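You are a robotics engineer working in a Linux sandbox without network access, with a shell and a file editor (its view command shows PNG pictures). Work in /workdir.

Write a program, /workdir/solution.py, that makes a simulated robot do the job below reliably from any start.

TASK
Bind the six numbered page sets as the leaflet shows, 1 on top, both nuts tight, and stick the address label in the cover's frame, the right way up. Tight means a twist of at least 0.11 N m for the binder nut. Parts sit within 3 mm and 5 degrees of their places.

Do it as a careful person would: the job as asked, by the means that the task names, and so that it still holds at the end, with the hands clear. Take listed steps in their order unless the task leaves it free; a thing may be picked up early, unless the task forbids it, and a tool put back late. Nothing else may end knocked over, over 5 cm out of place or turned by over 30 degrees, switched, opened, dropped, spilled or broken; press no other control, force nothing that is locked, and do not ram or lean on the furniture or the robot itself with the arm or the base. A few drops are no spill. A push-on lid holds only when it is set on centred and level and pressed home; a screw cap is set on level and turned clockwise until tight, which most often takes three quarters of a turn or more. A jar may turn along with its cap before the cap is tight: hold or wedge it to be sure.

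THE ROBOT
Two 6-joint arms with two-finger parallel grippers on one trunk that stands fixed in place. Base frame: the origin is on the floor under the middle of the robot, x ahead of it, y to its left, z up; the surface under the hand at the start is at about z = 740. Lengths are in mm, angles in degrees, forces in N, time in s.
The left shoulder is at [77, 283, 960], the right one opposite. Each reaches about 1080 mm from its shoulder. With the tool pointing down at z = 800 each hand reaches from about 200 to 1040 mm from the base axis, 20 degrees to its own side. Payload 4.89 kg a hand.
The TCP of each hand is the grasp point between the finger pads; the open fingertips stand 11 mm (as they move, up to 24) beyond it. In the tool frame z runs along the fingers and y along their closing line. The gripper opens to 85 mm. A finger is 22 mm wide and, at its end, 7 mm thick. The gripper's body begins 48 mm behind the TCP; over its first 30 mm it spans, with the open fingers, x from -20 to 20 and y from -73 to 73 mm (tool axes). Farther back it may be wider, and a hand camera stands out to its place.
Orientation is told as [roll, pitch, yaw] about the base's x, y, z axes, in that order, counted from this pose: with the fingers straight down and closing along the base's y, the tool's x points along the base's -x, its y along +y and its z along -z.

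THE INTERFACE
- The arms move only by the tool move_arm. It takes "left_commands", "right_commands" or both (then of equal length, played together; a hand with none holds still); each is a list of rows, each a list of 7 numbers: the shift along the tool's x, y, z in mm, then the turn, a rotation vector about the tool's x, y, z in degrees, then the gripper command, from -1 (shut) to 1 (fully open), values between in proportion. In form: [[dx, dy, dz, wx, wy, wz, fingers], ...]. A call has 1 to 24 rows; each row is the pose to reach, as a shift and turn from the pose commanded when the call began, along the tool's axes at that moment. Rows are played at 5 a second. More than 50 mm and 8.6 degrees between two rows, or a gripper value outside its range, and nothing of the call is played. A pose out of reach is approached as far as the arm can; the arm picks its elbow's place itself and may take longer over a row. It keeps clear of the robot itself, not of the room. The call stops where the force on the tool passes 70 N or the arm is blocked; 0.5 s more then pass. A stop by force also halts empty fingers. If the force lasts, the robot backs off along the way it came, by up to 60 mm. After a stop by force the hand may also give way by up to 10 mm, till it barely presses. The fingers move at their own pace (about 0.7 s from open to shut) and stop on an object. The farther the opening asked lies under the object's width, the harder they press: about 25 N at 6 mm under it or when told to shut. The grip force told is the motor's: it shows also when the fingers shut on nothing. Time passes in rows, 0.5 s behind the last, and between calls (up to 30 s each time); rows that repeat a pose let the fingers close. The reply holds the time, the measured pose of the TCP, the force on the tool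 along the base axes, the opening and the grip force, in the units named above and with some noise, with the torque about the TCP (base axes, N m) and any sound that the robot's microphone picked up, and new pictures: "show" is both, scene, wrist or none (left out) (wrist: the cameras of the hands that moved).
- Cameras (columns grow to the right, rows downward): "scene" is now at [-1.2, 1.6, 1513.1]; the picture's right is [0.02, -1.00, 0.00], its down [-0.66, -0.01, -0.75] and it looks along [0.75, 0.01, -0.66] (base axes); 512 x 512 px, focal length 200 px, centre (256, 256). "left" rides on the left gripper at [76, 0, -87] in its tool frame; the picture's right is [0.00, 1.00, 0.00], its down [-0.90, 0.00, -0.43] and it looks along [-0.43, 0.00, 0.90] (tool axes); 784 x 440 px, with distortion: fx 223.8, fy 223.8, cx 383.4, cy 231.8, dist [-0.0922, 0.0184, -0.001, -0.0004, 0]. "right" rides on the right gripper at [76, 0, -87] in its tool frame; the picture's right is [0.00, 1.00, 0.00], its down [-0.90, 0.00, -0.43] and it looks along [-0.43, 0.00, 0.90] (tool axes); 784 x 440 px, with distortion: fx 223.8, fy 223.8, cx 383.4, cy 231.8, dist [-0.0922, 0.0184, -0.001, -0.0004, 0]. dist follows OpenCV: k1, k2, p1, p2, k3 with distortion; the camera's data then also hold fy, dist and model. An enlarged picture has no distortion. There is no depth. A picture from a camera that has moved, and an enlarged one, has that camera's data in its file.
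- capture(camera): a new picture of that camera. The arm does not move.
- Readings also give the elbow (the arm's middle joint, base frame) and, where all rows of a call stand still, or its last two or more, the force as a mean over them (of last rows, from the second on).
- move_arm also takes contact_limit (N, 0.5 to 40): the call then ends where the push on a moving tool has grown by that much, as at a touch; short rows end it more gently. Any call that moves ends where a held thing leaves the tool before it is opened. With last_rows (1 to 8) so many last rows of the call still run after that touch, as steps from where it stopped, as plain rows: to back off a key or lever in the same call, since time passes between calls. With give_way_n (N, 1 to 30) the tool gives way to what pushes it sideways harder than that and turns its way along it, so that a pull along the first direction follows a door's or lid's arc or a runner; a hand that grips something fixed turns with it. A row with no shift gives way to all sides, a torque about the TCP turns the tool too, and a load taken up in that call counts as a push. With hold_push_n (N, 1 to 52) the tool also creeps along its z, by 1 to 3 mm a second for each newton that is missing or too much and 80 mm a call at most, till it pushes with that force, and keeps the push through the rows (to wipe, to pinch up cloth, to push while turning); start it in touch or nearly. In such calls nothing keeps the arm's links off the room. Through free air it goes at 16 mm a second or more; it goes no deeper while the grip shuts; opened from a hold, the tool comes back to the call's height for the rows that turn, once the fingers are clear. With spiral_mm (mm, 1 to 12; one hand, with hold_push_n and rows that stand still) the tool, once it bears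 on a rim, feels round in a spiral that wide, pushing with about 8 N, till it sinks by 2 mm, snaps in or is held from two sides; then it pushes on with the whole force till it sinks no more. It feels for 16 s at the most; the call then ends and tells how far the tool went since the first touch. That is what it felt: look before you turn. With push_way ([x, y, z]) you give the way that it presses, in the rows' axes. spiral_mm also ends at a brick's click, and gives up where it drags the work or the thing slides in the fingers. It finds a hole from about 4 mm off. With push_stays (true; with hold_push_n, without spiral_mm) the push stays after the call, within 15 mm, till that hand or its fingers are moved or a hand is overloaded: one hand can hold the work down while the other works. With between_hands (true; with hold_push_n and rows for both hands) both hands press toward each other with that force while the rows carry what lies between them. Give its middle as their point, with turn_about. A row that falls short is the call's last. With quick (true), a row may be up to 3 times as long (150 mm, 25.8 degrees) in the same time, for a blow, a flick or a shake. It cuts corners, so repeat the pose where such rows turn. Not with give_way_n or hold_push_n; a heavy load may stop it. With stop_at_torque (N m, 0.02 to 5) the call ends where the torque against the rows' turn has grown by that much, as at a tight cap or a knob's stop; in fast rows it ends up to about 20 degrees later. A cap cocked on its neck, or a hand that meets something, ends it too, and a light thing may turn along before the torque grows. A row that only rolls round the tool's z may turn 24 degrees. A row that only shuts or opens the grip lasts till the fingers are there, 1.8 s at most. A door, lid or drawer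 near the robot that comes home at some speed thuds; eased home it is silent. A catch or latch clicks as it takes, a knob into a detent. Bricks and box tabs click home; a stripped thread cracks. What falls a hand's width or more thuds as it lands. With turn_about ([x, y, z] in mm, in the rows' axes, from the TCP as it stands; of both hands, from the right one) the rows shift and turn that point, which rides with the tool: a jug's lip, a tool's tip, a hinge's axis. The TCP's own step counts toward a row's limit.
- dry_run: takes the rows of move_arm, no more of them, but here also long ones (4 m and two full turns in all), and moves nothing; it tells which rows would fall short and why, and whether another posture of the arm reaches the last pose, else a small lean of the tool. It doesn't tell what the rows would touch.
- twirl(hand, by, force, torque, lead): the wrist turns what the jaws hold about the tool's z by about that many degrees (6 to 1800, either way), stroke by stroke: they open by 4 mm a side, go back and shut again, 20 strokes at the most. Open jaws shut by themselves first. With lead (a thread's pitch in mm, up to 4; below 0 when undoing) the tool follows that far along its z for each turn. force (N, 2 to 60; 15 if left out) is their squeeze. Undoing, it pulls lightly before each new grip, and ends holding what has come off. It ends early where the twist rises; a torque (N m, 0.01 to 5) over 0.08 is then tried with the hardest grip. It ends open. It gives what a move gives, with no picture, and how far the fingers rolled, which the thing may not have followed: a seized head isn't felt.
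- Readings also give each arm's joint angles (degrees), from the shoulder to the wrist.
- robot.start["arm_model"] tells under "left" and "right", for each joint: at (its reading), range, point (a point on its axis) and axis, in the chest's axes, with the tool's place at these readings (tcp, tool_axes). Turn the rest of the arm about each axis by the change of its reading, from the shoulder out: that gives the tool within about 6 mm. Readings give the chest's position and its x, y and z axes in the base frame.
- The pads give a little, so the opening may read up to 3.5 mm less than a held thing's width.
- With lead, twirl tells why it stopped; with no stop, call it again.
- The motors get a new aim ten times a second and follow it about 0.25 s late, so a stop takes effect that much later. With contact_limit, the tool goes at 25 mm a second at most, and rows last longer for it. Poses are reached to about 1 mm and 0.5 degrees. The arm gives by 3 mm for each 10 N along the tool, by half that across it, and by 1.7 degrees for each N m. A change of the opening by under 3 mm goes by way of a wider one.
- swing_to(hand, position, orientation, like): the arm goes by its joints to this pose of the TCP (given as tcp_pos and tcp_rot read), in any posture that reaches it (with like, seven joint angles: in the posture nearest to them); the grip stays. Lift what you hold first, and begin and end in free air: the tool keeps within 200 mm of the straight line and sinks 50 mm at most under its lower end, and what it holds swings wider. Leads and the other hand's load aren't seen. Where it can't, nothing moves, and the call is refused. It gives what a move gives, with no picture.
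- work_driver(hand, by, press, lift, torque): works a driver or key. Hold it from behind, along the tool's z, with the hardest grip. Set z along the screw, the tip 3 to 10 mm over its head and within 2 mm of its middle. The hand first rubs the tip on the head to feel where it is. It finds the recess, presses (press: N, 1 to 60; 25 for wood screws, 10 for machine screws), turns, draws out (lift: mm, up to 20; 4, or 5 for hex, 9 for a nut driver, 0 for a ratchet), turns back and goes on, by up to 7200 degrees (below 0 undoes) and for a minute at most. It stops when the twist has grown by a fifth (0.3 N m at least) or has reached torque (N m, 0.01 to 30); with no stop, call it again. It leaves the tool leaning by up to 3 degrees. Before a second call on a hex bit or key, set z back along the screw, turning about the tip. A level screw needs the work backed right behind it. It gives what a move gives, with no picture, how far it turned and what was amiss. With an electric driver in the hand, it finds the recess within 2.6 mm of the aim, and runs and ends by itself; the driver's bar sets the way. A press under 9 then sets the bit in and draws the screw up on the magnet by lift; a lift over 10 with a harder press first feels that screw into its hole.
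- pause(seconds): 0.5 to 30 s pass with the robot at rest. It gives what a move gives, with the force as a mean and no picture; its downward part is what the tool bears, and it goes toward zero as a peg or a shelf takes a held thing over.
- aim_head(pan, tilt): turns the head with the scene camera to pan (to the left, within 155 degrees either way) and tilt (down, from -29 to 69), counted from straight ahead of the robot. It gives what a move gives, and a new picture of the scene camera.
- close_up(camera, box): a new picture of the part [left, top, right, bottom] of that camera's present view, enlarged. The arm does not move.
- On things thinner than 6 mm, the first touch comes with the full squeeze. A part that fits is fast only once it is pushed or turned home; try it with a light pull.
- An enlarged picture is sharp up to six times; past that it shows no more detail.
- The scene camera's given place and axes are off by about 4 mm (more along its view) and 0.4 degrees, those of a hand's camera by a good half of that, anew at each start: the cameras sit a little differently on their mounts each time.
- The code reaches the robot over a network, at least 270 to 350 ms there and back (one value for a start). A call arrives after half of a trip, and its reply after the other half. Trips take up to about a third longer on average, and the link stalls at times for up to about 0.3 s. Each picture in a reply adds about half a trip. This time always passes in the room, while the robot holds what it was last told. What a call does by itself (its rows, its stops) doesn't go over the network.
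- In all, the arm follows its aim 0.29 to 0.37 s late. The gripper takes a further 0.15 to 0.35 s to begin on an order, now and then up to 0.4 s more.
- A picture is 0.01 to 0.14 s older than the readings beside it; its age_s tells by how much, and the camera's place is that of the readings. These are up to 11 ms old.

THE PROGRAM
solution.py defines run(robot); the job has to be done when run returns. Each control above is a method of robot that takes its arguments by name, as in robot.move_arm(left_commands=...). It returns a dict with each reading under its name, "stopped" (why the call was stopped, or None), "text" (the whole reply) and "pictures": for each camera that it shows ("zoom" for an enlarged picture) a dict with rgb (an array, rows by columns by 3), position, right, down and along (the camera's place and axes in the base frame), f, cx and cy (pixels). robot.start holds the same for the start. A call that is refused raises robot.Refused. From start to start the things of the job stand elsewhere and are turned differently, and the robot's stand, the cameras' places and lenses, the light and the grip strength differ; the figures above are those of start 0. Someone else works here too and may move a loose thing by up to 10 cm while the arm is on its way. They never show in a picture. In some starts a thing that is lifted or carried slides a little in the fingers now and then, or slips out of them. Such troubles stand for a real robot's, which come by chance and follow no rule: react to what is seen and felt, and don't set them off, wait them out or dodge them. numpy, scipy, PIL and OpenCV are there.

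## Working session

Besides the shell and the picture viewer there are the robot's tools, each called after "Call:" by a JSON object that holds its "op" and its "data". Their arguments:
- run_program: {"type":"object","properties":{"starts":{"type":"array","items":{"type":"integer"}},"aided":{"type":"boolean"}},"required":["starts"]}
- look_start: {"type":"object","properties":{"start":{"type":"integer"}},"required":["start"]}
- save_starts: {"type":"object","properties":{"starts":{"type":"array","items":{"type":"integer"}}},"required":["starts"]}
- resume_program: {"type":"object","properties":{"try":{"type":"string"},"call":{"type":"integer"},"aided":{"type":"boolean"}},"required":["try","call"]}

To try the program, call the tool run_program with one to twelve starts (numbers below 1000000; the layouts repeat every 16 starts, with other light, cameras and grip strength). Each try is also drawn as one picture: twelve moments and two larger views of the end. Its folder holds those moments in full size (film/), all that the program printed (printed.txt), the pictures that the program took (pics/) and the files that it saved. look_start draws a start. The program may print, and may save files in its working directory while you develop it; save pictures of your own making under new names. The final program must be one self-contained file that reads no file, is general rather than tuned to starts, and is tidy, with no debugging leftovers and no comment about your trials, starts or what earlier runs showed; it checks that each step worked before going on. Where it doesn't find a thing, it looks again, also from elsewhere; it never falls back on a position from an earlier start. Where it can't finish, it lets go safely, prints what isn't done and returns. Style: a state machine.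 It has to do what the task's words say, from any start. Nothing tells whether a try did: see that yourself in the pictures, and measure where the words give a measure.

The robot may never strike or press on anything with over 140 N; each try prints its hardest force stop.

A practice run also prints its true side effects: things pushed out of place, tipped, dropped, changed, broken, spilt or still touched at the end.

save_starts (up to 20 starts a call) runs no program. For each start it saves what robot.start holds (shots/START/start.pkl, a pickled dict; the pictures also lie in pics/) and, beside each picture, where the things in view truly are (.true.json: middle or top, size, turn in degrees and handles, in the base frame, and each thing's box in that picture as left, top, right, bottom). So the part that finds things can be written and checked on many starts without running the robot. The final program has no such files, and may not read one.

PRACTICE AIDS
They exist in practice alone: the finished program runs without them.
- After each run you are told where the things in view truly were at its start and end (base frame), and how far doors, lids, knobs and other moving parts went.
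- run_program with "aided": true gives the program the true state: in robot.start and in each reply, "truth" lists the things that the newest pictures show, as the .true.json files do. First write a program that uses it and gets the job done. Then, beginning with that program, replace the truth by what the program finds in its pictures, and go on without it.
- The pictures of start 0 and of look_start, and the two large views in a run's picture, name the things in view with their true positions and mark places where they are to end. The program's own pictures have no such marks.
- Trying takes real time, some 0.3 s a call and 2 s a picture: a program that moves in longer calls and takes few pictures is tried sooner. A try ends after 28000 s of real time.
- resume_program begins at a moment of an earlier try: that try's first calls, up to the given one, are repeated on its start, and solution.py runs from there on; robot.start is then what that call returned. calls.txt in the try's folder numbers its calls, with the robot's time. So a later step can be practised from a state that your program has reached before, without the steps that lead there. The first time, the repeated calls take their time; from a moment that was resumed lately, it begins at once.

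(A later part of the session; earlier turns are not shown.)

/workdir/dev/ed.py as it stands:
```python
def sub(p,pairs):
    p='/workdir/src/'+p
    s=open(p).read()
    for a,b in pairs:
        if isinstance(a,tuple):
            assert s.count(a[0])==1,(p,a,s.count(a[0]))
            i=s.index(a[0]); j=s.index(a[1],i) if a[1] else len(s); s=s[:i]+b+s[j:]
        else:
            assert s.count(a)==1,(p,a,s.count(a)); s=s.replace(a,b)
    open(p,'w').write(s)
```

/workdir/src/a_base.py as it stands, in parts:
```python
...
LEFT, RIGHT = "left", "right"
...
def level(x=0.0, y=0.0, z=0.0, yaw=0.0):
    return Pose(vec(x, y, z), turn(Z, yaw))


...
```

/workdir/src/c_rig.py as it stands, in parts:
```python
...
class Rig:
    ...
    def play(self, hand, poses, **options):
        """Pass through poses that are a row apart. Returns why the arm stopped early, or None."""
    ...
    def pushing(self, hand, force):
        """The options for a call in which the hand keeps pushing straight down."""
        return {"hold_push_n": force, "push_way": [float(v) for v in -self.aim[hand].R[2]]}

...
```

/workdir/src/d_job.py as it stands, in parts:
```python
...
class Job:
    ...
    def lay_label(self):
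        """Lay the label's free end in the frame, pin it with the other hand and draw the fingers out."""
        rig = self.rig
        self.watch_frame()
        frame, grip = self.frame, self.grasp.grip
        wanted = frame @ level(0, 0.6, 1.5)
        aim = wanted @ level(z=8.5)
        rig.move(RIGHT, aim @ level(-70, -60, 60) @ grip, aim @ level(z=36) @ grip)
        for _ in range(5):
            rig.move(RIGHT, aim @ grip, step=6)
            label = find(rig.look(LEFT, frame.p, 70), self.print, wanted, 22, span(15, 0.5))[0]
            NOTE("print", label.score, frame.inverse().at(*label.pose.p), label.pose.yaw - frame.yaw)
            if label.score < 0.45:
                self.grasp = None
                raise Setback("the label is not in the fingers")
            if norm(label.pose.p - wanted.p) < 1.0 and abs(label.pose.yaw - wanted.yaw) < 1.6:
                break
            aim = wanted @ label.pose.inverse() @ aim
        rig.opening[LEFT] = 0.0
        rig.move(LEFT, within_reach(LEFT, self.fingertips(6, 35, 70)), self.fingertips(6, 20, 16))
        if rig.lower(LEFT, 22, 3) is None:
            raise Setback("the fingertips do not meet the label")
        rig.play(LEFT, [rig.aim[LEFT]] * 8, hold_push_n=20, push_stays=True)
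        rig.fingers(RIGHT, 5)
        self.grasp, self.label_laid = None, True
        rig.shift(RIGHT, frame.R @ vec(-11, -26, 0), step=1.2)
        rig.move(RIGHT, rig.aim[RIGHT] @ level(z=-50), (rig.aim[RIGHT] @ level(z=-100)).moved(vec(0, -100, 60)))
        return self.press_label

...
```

Call:
{"op": "run_program", "data": {"starts": [200,202,204,206,207,209,211,60,58,12], "aided": true}}

```text
start 200: the program ran to its end; ended at 177 s after 90 calls; force stops 0; side effects: none; picture: runs/049_start200/film.png
truly, at the start (base frame, mm): red page set middle [755.0, 340.0, 839.0], turned -90.0 degrees; orange page set middle [857.0, 340.0, 851.0], turned -90.0 degrees; yellow page set middle [687.0, 340.0, 831.0], turned -90.0 degrees; green page set middle [823.0, 340.0, 847.0], turned -90.0 degrees; blue page set middle [721.0, 340.0, 835.0], turned -90.0 degrees; purple page set middle [789.0, 340.0, 843.0], turned -90.0 degrees; front cover middle [891.0, 340.0, 846.0], turned -90.0 degrees; address label middle [851.0, -256.0, 815.0], turned -104.0 degrees; clamp bar middle [683.0, -249.0, 744.0], turned -51.0 degrees; binder nut middle [889.0, -136.0, 746.0], turned -102.0 degrees; binder nut middle [722.0, -109.0, 746.0], turned 58.0 degrees; post binder middle [810.0, 50.0, 818.0], turned -90.0 degrees
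truly, at the end (base frame, mm): red page set middle [755.0, 340.0, 839.0], turned -90.0 degrees; orange page set middle [857.0, 340.0, 851.0], turned -90.0 degrees; yellow page set middle [687.0, 340.0, 831.0], turned -90.0 degrees; green page set middle [823.0, 340.0, 847.0], turned -90.0 degrees; blue page set middle [721.0, 340.0, 835.0], turned -90.0 degrees; purple page set middle [789.0, 340.0, 843.0], turned -90.0 degrees; front cover middle [891.0, 340.0, 846.0], turned -90.0 degrees; address label middle [795.0, 53.0, 803.0], turned -91.0 degrees; clamp bar middle [683.0, -249.0, 744.0], turned -51.0 degrees; binder nut middle [889.0, -136.0, 746.0], turned -102.0 degrees; binder nut middle [722.0, -109.0, 746.0], turned 58.0 degrees; post binder middle [811.0, 49.0, 818.0], turned -90.0 degrees; label feeder middle [899.0, -267.0, 777.0], turned -104.0 degrees; leaflet middle [1100.0, -65.0, 873.0], turned -87.0 degrees
RESULT [-0.94  0.01] -1.1 [-0.88  0.  ] -0.9 binder [ 0.26 -0.08] [ 1.4 -0.7]
Not done: page set 6, page set 5, page set 4, page set 3, page set 2, page set 1, front cover, clamp bar, nut, nut, label

start 202: the program ran to its end; ended at 181 s after 91 calls; force stops 0; side effects: none; picture: runs/049_start202/film.png
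truly, at the start (base frame, mm): red page set middle [755.0, 90.0, 839.0], turned -90.0 degrees; orange page set middle [857.0, 90.0, 851.0], turned -90.0 degrees; yellow page set middle [687.0, 90.0, 831.0], turned -90.0 degrees; green page set middle [823.0, 90.0, 847.0], turned -90.0 degrees; blue page set middle [721.0, 90.0, 835.0], turned -90.0 degrees; purple page set middle [789.0, 90.0, 843.0], turned -90.0 degrees; front cover middle [891.0, 90.0, 846.0], turned -90.0 degrees; address label middle [743.0, -595.0, 815.0], turned -75.0 degrees; clamp bar middle [931.0, -78.0, 744.0], turned 104.0 degrees; binder nut middle [843.0, -450.0, 746.0], turned -95.0 degrees; binder nut middle [765.0, -377.0, 746.0], turned 75.0 degrees; post binder middle [810.0, -200.0, 818.0], turned -90.0 degrees; label feeder middle [790.0, -582.0, 777.0], turned -75.0 degrees
truly, at the end (base frame, mm): red page set middle [755.0, 90.0, 839.0], turned -90.0 degrees; orange page set middle [857.0, 90.0, 851.0], turned -90.0 degrees; yellow page set middle [687.0, 90.0, 831.0], turned -90.0 degrees; green page set middle [823.0, 90.0, 847.0], turned -90.0 degrees; blue page set middle [721.0, 90.0, 835.0], turned -90.0 degrees; purple page set middle [789.0, 90.0, 843.0], turned -90.0 degrees; front cover middle [891.0, 90.0, 846.0], turned -90.0 degrees; address label middle [795.0, -203.0, 803.0], turned -90.0 degrees; clamp bar middle [931.0, -78.0, 744.0], turned 104.0 degrees; binder nut middle [843.0, -450.0, 746.0], turned -95.0 degrees; binder nut middle [765.0, -377.0, 746.0], turned 75.0 degrees; post binder middle [811.0, -202.0, 818.0], turned -90.0 degrees; label feeder middle [791.0, -582.0, 777.0], turned -74.0 degrees; leaflet middle [1147.0, -293.0, 873.0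], turned -85.0 degrees
RESULT [ 0.02 -0.75] -0.5 [-0.03 -0.62] -0.5 binder [ 1.23 -1.66] [ 1.38 -1.77]
Not done: page set 6, page set 5, page set 4, page set 3, page set 2, page set 1, front cover, clamp bar, nut, nut, label

start 204: the program ran to its end; ended at 183 s after 90 calls; force stops 0; side effects: none; picture: runs/049_start204/film.png
truly, at the start (base frame, mm): red page set middle [755.0, 340.0, 839.0], turned -90.0 degrees; orange page set middle [857.0, 340.0, 851.0], turned -90.0 degrees; yellow page set middle [687.0, 340.0, 831.0], turned -90.0 degrees; green page set middle [823.0, 340.0, 847.0], turned -90.0 degrees; blue page set middle [721.0, 340.0, 835.0], turned -90.0 degrees; purple page set middle [789.0, 340.0, 843.0], turned -90.0 degrees; front cover middle [891.0, 340.0, 846.0], turned -90.0 degrees; address label middle [876.0, -253.0, 815.0], turned -89.0 degrees; clamp bar middle [752.0, -115.0, 744.0], turned 1.0 degrees; binder nut middle [832.0, -223.0, 746.0], turned 29.0 degrees; binder nut middle [715.0, -287.0, 746.0], turned 124.0 degrees; post binder middle [810.0, 50.0, 818.0], turned -90.0 degrees
truly, at the end (base frame, mm): red page set middle [755.0, 340.0, 839.0], turned -90.0 degrees; orange page set middle [857.0, 340.0, 851.0], turned -90.0 degrees; yellow page set middle [687.0, 340.0, 831.0], turned -90.0 degrees; green page set middle [823.0, 340.0, 847.0], turned -90.0 degrees; blue page set middle [721.0, 340.0, 835.0], turned -90.0 degrees; purple page set middle [789.0, 340.0, 843.0], turned -90.0 degrees; front cover middle [891.0, 340.0, 846.0], turned -90.0 degrees; address label middle [795.0, 50.0, 803.0], turned -90.0 degrees; clamp bar middle [752.0, -115.0, 744.0], turned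 1.0 degrees; binder nut middle [832.0, -223.0, 746.0], turned 29.0 degrees; binder nut middle [715.0, -287.0, 746.0], turned 124.0 degrees; post binder middle [812.0, 49.0, 818.0], turned -90.0 degrees; leaflet middle [1054.0, 141.0, 873.0], turned -90.0 degrees; label feeder middle [925.0, -252.0, 777.0], turned -89.0 degrees
RESULT [-0.71 -0.25] -1.0 [-0.77  0.07] -0.5 binder [ 0.04 -0.25] [ 1.56 -1.07]
Not done: page set 6, page set 5, page set 4, page set 3, page set 2, page set 1, front cover, clamp bar, nut, nut, label

start 206: the program ran to its end; ended at 180 s after 91 calls; force stops 0; side effects: none; picture: runs/049_start206/film.png
truly, at the start (base frame, mm): red page set middle [805.0, 190.0, 839.0], turned -90.0 degrees; orange page set middle [907.0, 190.0, 851.0], turned -90.0 degrees; yellow page set middle [737.0, 190.0, 831.0], turned -90.0 degrees; green page set middle [873.0, 190.0, 847.0], turned -90.0 degrees; blue page set middle [771.0, 190.0, 835.0], turned -90.0 degrees; purple page set middle [839.0, 190.0, 843.0], turned -90.0 degrees; front cover middle [941.0, 190.0, 846.0], turned -90.0 degrees; address label middle [724.0, -498.0, 815.0], turned -78.0 degrees; clamp bar middle [945.0, -340.0, 744.0], turned 67.0 degrees; binder nut middle [702.0, -345.0, 746.0], turned 89.0 degrees; binder nut middle [806.0, -264.0, 746.0], turned -93.0 degrees; post binder middle [860.0, -100.0, 818.0], turned -90.0 degrees
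truly, at the end (base frame, mm): red page set middle [805.0, 190.0, 839.0], turned -90.0 degrees; orange page set middle [907.0, 190.0, 851.0], turned -90.0 degrees; yellow page set middle [737.0, 190.0, 831.0], turned -90.0 degrees; green page set middle [873.0, 190.0, 847.0], turned -90.0 degrees; blue page set middle [771.0, 190.0, 835.0], turned -90.0 degrees; purple page set middle [839.0, 190.0, 843.0], turned -90.0 degrees; front cover middle [941.0, 190.0, 846.0], turned -90.0 degrees; address label middle [845.0, -102.0, 803.0], turned -90.0 degrees; clamp bar middle [945.0, -340.0, 744.0], turned 67.0 degrees; binder nut middle [702.0, -345.0, 746.0], turned 89.0 degrees; binder nut middle [806.0, -264.0, 746.0], turned -93.0 degrees; post binder middle [861.0, -102.0, 818.0], turned -90.0 degrees; label feeder middle [771.0, -488.0, 777.0], turned -78.0 degrees; leaflet middle [1165.0, -19.0, 873.0], turned -70.0 degrees
RESULT [-0.24 -0.44] -1.1 [-0.44 -0.3 ] -1.0 binder [ 1.42 -1.4 ] [ 1.5  -1.68]
Not done: page set 6, page set 5, page set 4, page set 3, page set 2, page set 1, front cover, clamp bar, nut, nut, label

start 207: the program ran to its end; ended at 177 s after 91 calls; force stops 0; side effects: none; picture: runs/049_start207/film.png
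truly, at the start (base frame, mm): red page set middle [755.0, 190.0, 839.0], turned -90.0 degrees; orange page set middle [857.0, 190.0, 851.0], turned -90.0 degrees; yellow page set middle [687.0, 190.0, 831.0], turned -90.0 degrees; green page set middle [823.0, 190.0, 847.0], turned -90.0 degrees; blue page set middle [721.0, 190.0, 835.0], turned -90.0 degrees; purple page set middle [789.0, 190.0, 843.0], turned -90.0 degrees; front cover middle [891.0, 190.0, 846.0], turned -90.0 degrees; address label middle [846.0, -418.0, 815.0], turned -75.0 degrees; clamp bar middle [707.0, -574.0, 744.0], turned -107.0 degrees; binder nut middle [771.0, -440.0, 746.0], turned -177.0 degrees; binder nut middle [771.0, -379.0, 746.0], turned 120.0 degrees; post binder middle [810.0, -100.0, 818.0], turned -90.0 degrees; label feeder middle [894.0, -405.0, 777.0], turned -75.0 degrees
truly, at the end (base frame, mm): red page set middle [755.0, 190.0, 839.0], turned -90.0 degrees; orange page set middle [857.0, 190.0, 851.0], turned -90.0 degrees; yellow page set middle [687.0, 190.0, 831.0], turned -90.0 degrees; green page set middle [823.0, 190.0, 847.0], turned -90.0 degrees; blue page set middle [721.0, 190.0, 835.0], turned -90.0 degrees; purple page set middle [789.0, 190.0, 843.0], turned -90.0 degrees; front cover middle [891.0, 190.0, 846.0], turned -90.0 degrees; address label middle [796.0, -101.0, 803.0], turned -89.0 degrees; clamp bar middle [707.0, -574.0, 744.0], turned -107.0 degrees; binder nut middle [771.0, -440.0, 746.0], turned -177.0 degrees; binder nut middle [771.0, -379.0, 746.0], turned 120.0 degrees; post binder middle [811.0, -101.0, 818.0], turned -90.0 degrees; label feeder middle [894.0, -405.0, 777.0], turned -75.0 degrees; leaflet middle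 [1118.0, -41.0, 873.0], turned -109.0 degrees
RESULT [ 0.1  -0.61] 0.5 [ 0.25 -0.66] 0.5 binder [ 1.58 -1.28] [ 1.87 -1.49]
Not done: page set 6, page set 5, page set 4, page set 3, page set 2, page set 1, front cover, clamp bar, nut, nut, label

start 209: the program ran to its end; ended at 187 s after 90 calls; force stops 0; side effects: none; picture: runs/049_start209/film.png
truly, at the start (base frame, mm): red page set middle [805.0, 390.0, 839.0], turned -90.0 degrees; orange page set middle [907.0, 390.0, 851.0], turned -90.0 degrees; yellow page set middle [737.0, 390.0, 831.0], turned -90.0 degrees; green page set middle [873.0, 390.0, 847.0], turned -90.0 degrees; blue page set middle [771.0, 390.0, 835.0], turned -90.0 degrees; purple page set middle [839.0, 390.0, 843.0], turned -90.0 degrees; front cover middle [941.0, 390.0, 846.0], turned -90.0 degrees; address label middle [835.0, -320.0, 815.0], turned -69.0 degrees; binder nut middle [751.0, -171.0, 746.0], turned -49.0 degrees; binder nut middle [740.0, -16.0, 746.0], turned -126.0 degrees; post binder middle [860.0, 100.0, 818.0], turned -90.0 degrees
truly, at the end (base frame, mm): red page set middle [805.0, 390.0, 839.0], turned -90.0 degrees; orange page set middle [907.0, 390.0, 851.0], turned -90.0 degrees; yellow page set middle [737.0, 390.0, 831.0], turned -90.0 degrees; green page set middle [873.0, 390.0, 847.0], turned -90.0 degrees; blue page set middle [771.0, 390.0, 835.0], turned -90.0 degrees; purple page set middle [839.0, 390.0, 843.0], turned -90.0 degrees; front cover middle [941.0, 390.0, 846.0], turned -90.0 degrees; address label middle [846.0, 99.0, 803.0], turned -90.0 degrees; clamp bar middle [1001.0, 57.0, 744.0], turned 109.0 degrees; binder nut middle [751.0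, -171.0, 746.0], turned -49.0 degrees; binder nut middle [740.0, -16.0, 746.0], turned -126.0 degrees; post binder middle [862.0, 99.0, 818.0], turned -90.0 degrees; label feeder middle [881.0, -302.0, 777.0], turned -69.0 degrees; leaflet middle [1165.0, 25.0, 873.0], turned -88.0 degrees
RESULT [-0.1  -0.78] -1.0 [ 0.09 -0.73] -0.5 binder [ 1.36 -0.6 ] [ 1.41 -0.75]
Not done: page set 6, page set 5, page set 4, page set 3, page set 2, page set 1, front cover, clamp bar, nut, nut, label

start 211: the program ran to its end; ended at 176 s after 90 calls; force stops 0; side effects: none; picture: runs/049_start211/film.png
truly, at the start (base frame, mm): red page set middle [755.0, 290.0, 839.0], turned -90.0 degrees; orange page set middle [857.0, 290.0, 851.0], turned -90.0 degrees; yellow page set middle [687.0, 290.0, 831.0], turned -90.0 degrees; green page set middle [823.0, 290.0, 847.0], turned -90.0 degrees; blue page set middle [721.0, 290.0, 835.0], turned -90.0 degrees; purple page set middle [789.0, 290.0, 843.0], turned -90.0 degrees; front cover middle [891.0, 290.0, 846.0], turned -90.0 degrees; address label middle [869.0, -389.0, 815.0], turned -84.0 degrees; clamp bar middle [921.0, -261.0, 744.0], turned -22.0 degrees; binder nut middle [721.0, -178.0, 746.0], turned 172.0 degrees; binder nut middle [788.0, -243.0, 746.0], turned 129.0 degrees; post binder middle [810.0, 0.0, 818.0], turned -90.0 degrees
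truly, at the end (base frame, mm): red page set middle [755.0, 290.0, 839.0], turned -90.0 degrees; orange page set middle [857.0, 290.0, 851.0], turned -90.0 degrees; yellow page set middle [687.0, 290.0, 831.0], turned -90.0 degrees; green page set middle [823.0, 290.0, 847.0], turned -90.0 degrees; blue page set middle [721.0, 290.0, 835.0], turned -90.0 degrees; purple page set middle [789.0, 290.0, 843.0], turned -90.0 degrees; front cover middle [891.0, 290.0, 846.0], turned -90.0 degrees; address label middle [794.0, -2.0, 803.0], turned -91.0 degrees; clamp bar middle [921.0, -261.0, 744.0], turned -22.0 degrees; binder nut middle [721.0, -178.0, 746.0], turned 172.0 degrees; binder nut middle [788.0, -243.0, 746.0], turned 129.0 degrees; post binder middle [811.0, -1.0, 818.0], turned -90.0 degrees; leaflet middle [1085.0, 50.0, 873.0], turned -90.0 degrees; label feeder middle [917.0, -384.0, 777.0], turned -85.0 degrees
RESULT [-0.18 -0.4 ] -0.1 [-0.02 -0.49] 0.4 binder [ 1.43 -0.76] [ 1.48 -0.96]
Not done: page set 6, page set 5, page set 4, page set 3, page set 2, page set 1, front cover, clamp bar, nut, nut, label

start 60: the program ran to its end; ended at 179 s after 90 calls; force stops 0; side effects: none; picture: runs/049_start60/film.png
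truly, at the start (base frame, mm): red page set middle [755.0, 340.0, 839.0], turned -90.0 degrees; orange page set middle [857.0, 340.0, 851.0], turned -90.0 degrees; yellow page set middle [687.0, 340.0, 831.0], turned -90.0 degrees; green page set middle [823.0, 340.0, 847.0], turned -90.0 degrees; blue page set middle [721.0, 340.0, 835.0], turned -90.0 degrees; purple page set middle [789.0, 340.0, 843.0], turned -90.0 degrees; front cover middle [891.0, 340.0, 846.0], turned -90.0 degrees; address label middle [876.0, -253.0, 815.0], turned -89.0 degrees; clamp bar middle [752.0, -115.0, 744.0], turned 1.0 degrees; binder nut middle [832.0, -223.0, 746.0], turned 29.0 degrees; binder nut middle [715.0, -287.0, 746.0], turned 124.0 degrees
truly, at the end (base frame, mm): red page set middle [755.0, 340.0, 839.0], turned -90.0 degrees; orange page set middle [857.0, 340.0, 851.0], turned -90.0 degrees; yellow page set middle [687.0, 340.0, 831.0], turned -90.0 degrees; green page set middle [823.0, 340.0, 847.0], turned -90.0 degrees; blue page set middle [721.0, 340.0, 835.0], turned -90.0 degrees; purple page set middle [789.0, 340.0, 843.0], turned -90.0 degrees; front cover middle [891.0, 340.0, 846.0], turned -90.0 degrees; address label middle [795.0, 50.0, 803.0], turned -90.0 degrees; clamp bar middle [752.0, -115.0, 744.0], turned 1.0 degrees; binder nut middle [832.0, -223.0, 746.0], turned 29.0 degrees; binder nut middle [715.0, -287.0, 746.0], turned 124.0 degrees; post binder middle [812.0, 49.0, 818.0], turned -90.0 degrees; leaflet middle [1054.0, 141.0, 873.0], turned -90.0 degrees; label feeder middle [925.0, -252.0, 777.0], turned -89.0 degrees
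RESULT [-0.87  0.09] -1.1 [-1.12 -0.06] -1.4 binder [-0.3  -0.22] [ 1.38 -0.59]
Not done: page set 6, page set 5, page set 4, page set 3, page set 2, page set 1, front cover, clamp bar, nut, nut, label

start 58: the program ran to its end; ended at 180 s after 91 calls; force stops 0; side effects: none; picture: runs/049_start58/film.png
truly, at the start (base frame, mm): red page set middle [755.0, 90.0, 839.0], turned -90.0 degrees; orange page set middle [857.0, 90.0, 851.0], turned -90.0 degrees; yellow page set middle [687.0, 90.0, 831.0], turned -90.0 degrees; green page set middle [823.0, 90.0, 847.0], turned -90.0 degrees; blue page set middle [721.0, 90.0, 835.0], turned -90.0 degrees; purple page set middle [789.0, 90.0, 843.0], turned -90.0 degrees; front cover middle [891.0, 90.0, 846.0], turned -90.0 degrees; address label middle [743.0, -595.0, 815.0], turned -75.0 degrees; clamp bar middle [931.0, -78.0, 744.0], turned 104.0 degrees; binder nut middle [843.0, -450.0, 746.0], turned -95.0 degrees; binder nut middle [765.0, -377.0, 746.0], turned 75.0 degrees; post binder middle [810.0, -200.0, 818.0], turned -90.0 degrees
truly, at the end (base frame, mm): red page set middle [755.0, 90.0, 839.0], turned -90.0 degrees; orange page set middle [857.0, 90.0, 851.0], turned -90.0 degrees; yellow page set middle [687.0, 90.0, 831.0], turned -90.0 degrees; green page set middle [823.0, 90.0, 847.0], turned -90.0 degrees; blue page set middle [721.0, 90.0, 835.0], turned -90.0 degrees; purple page set middle [789.0, 90.0, 843.0], turned -90.0 degrees; front cover middle [891.0, 90.0, 846.0], turned -90.0 degrees; address label middle [798.0, -201.0, 803.0], turned -90.0 degrees; clamp bar middle [931.0, -78.0, 744.0], turned 104.0 degrees; binder nut middle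 [843.0, -450.0, 746.0], turned -95.0 degrees; binder nut middle [765.0, -377.0, 746.0], turned 75.0 degrees; post binder middle [811.0, -202.0, 818.0], turned -90.0 degrees; label feeder middle [790.0, -582.0, 777.0], turned -75.0 degrees; leaflet middle [1147.0, -293.0, 873.0], turned -85.0 degrees
RESULT [ 0.54 -0.9 ] 0.0 [ 0.32 -0.75] -1.0 binder [ 1.02 -1.26] [ 1.36 -1.53]
Not done: page set 6, page set 5, page set 4, page set 3, page set 2, page set 1, front cover, clamp bar, nut, nut, label

start 12: the program ran to its end; ended at 182 s after 90 calls; force stops 0; side effects: none; picture: runs/049_start12/film.png
truly, at the start (base frame, mm): red page set middle [755.0, 340.0, 839.0], turned -90.0 degrees; orange page set middle [857.0, 340.0, 851.0], turned -90.0 degrees; yellow page set middle [687.0, 340.0, 831.0], turned -90.0 degrees; green page set middle [823.0, 340.0, 847.0], turned -90.0 degrees; blue page set middle [721.0, 340.0, 835.0], turned -90.0 degrees; purple page set middle [789.0, 340.0, 843.0], turned -90.0 degrees; front cover middle [891.0, 340.0, 846.0], turned -90.0 degrees; address label middle [876.0, -253.0, 815.0], turned -89.0 degrees; clamp bar middle [752.0, -115.0, 744.0], turned 1.0 degrees; binder nut middle [832.0, -223.0, 746.0], turned 29.0 degrees; binder nut middle [715.0, -287.0, 746.0], turned 124.0 degrees; post binder middle [810.0, 50.0, 818.0], turned -90.0 degrees
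truly, at the end (base frame, mm): red page set middle [755.0, 340.0, 839.0], turned -90.0 degrees; orange page set middle [857.0, 340.0, 851.0], turned -90.0 degrees; yellow page set middle [687.0, 340.0, 831.0], turned -90.0 degrees; green page set middle [823.0, 340.0, 847.0], turned -90.0 degrees; blue page set middle [721.0, 340.0, 835.0], turned -90.0 degrees; purple page set middle [789.0, 340.0, 843.0], turned -90.0 degrees; front cover middle [891.0, 340.0, 846.0], turned -90.0 degrees; address label middle [795.0, 50.0, 803.0], turned -90.0 degrees; clamp bar middle [752.0, -115.0, 744.0], turned 1.0 degrees; binder nut middle [832.0, -223.0, 746.0], turned 29.0 degrees; binder nut middle [715.0, -287.0, 746.0], turned 124.0 degrees; post binder middle [812.0, 49.0, 818.0], turned -90.0 degrees; leaflet middle [1054.0, 141.0, 873.0], turned -90.0 degrees; label feeder middle [925.0, -252.0, 777.0], turned -89.0 degrees
RESULT [-0.59 -0.38] -0.6 [-0.79 -0.37] -0.5 binder [0.71 0.31] [ 1.58 -0.26]
Not done: page set 6, page set 5, page set 4, page set 3, page set 2, page set 1, front cover, clamp bar, nut, nut, label
```

```bash
cd /workdir/runs; grep -H -E '# (PIN|pull)' 049_start*/log.txt | cut -c1-120
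```

```text
049_start12/log.txt:   # PIN [-5.5  2.3 17.8] [ 1.  -0.4 -0.9]
049_start12/log.txt:   # pull [0.9 1.  2.8] [-3.7  1.4 19.3]
049_start200/log.txt:   # PIN [-2.8  2.7 19. ] [ 1.2 -0.8 -1.6]
049_start200/log.txt:   # pull [1.  1.7 2.8] [-1.9  0.5 19.4]
049_start202/log.txt:   # PIN [-6.5  6.3 17.8] [ 0.8 -0.8 -0.8]
049_start202/log.txt:   # pull [0.8 2.  3.5] [-2.7  2.3 18.5]
049_start204/log.txt:   # PIN [-2.   0.8 17.8] [ 1.9 -0.7 -1.8]
049_start204/log.txt:   # pull [1.  0.7 2.1] [-1.8  1.9 20.9]
049_start206/log.txt:   # PIN [-3.7  2.1 17.6] [ 0.9 -0.6 -0.9]
049_start206/log.txt:   # pull [0.2 1.5 3.3] [-1.3  1.7 18.4]
049_start207/log.txt:   # PIN [-5.5  2.9 19.3] [ 0.9 -0.4 -1.1]
049_start207/log.txt:   # pull [0.2 0.6 1.9] [-2.2  2.  19.5]
049_start209/log.txt:   # PIN [-8.1  2.2 20.9] [ 0.7 -0.2 -0.6]
049_start209/log.txt:   # pull [ 0.2 -0.2  2. ] [-3.2  1.2 18.8]
049_start211/log.txt:   # PIN [-3.8  1.7 19. ] [ 0.4 -0.6 -0.8]
049_start211/log.txt:   # pull [0.6 0.9 1.7] [-2.5  0.  19.3]
049_start58/log.txt:   # PIN [-6.6  6.1 17.5] [ 1.  -0.8 -1.2]
049_start58/log.txt:   # pull [1.  1.8 2.6] [-2.3  2.5 19.1]
049_start60/log.txt:   # PIN [-1.1  0.9 19.6] [ 2.4 -0.3 -2.2]
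049_start60/log.txt:   # pull [0.5 0.7 2. ] [-1.2  1.  19.3]
```

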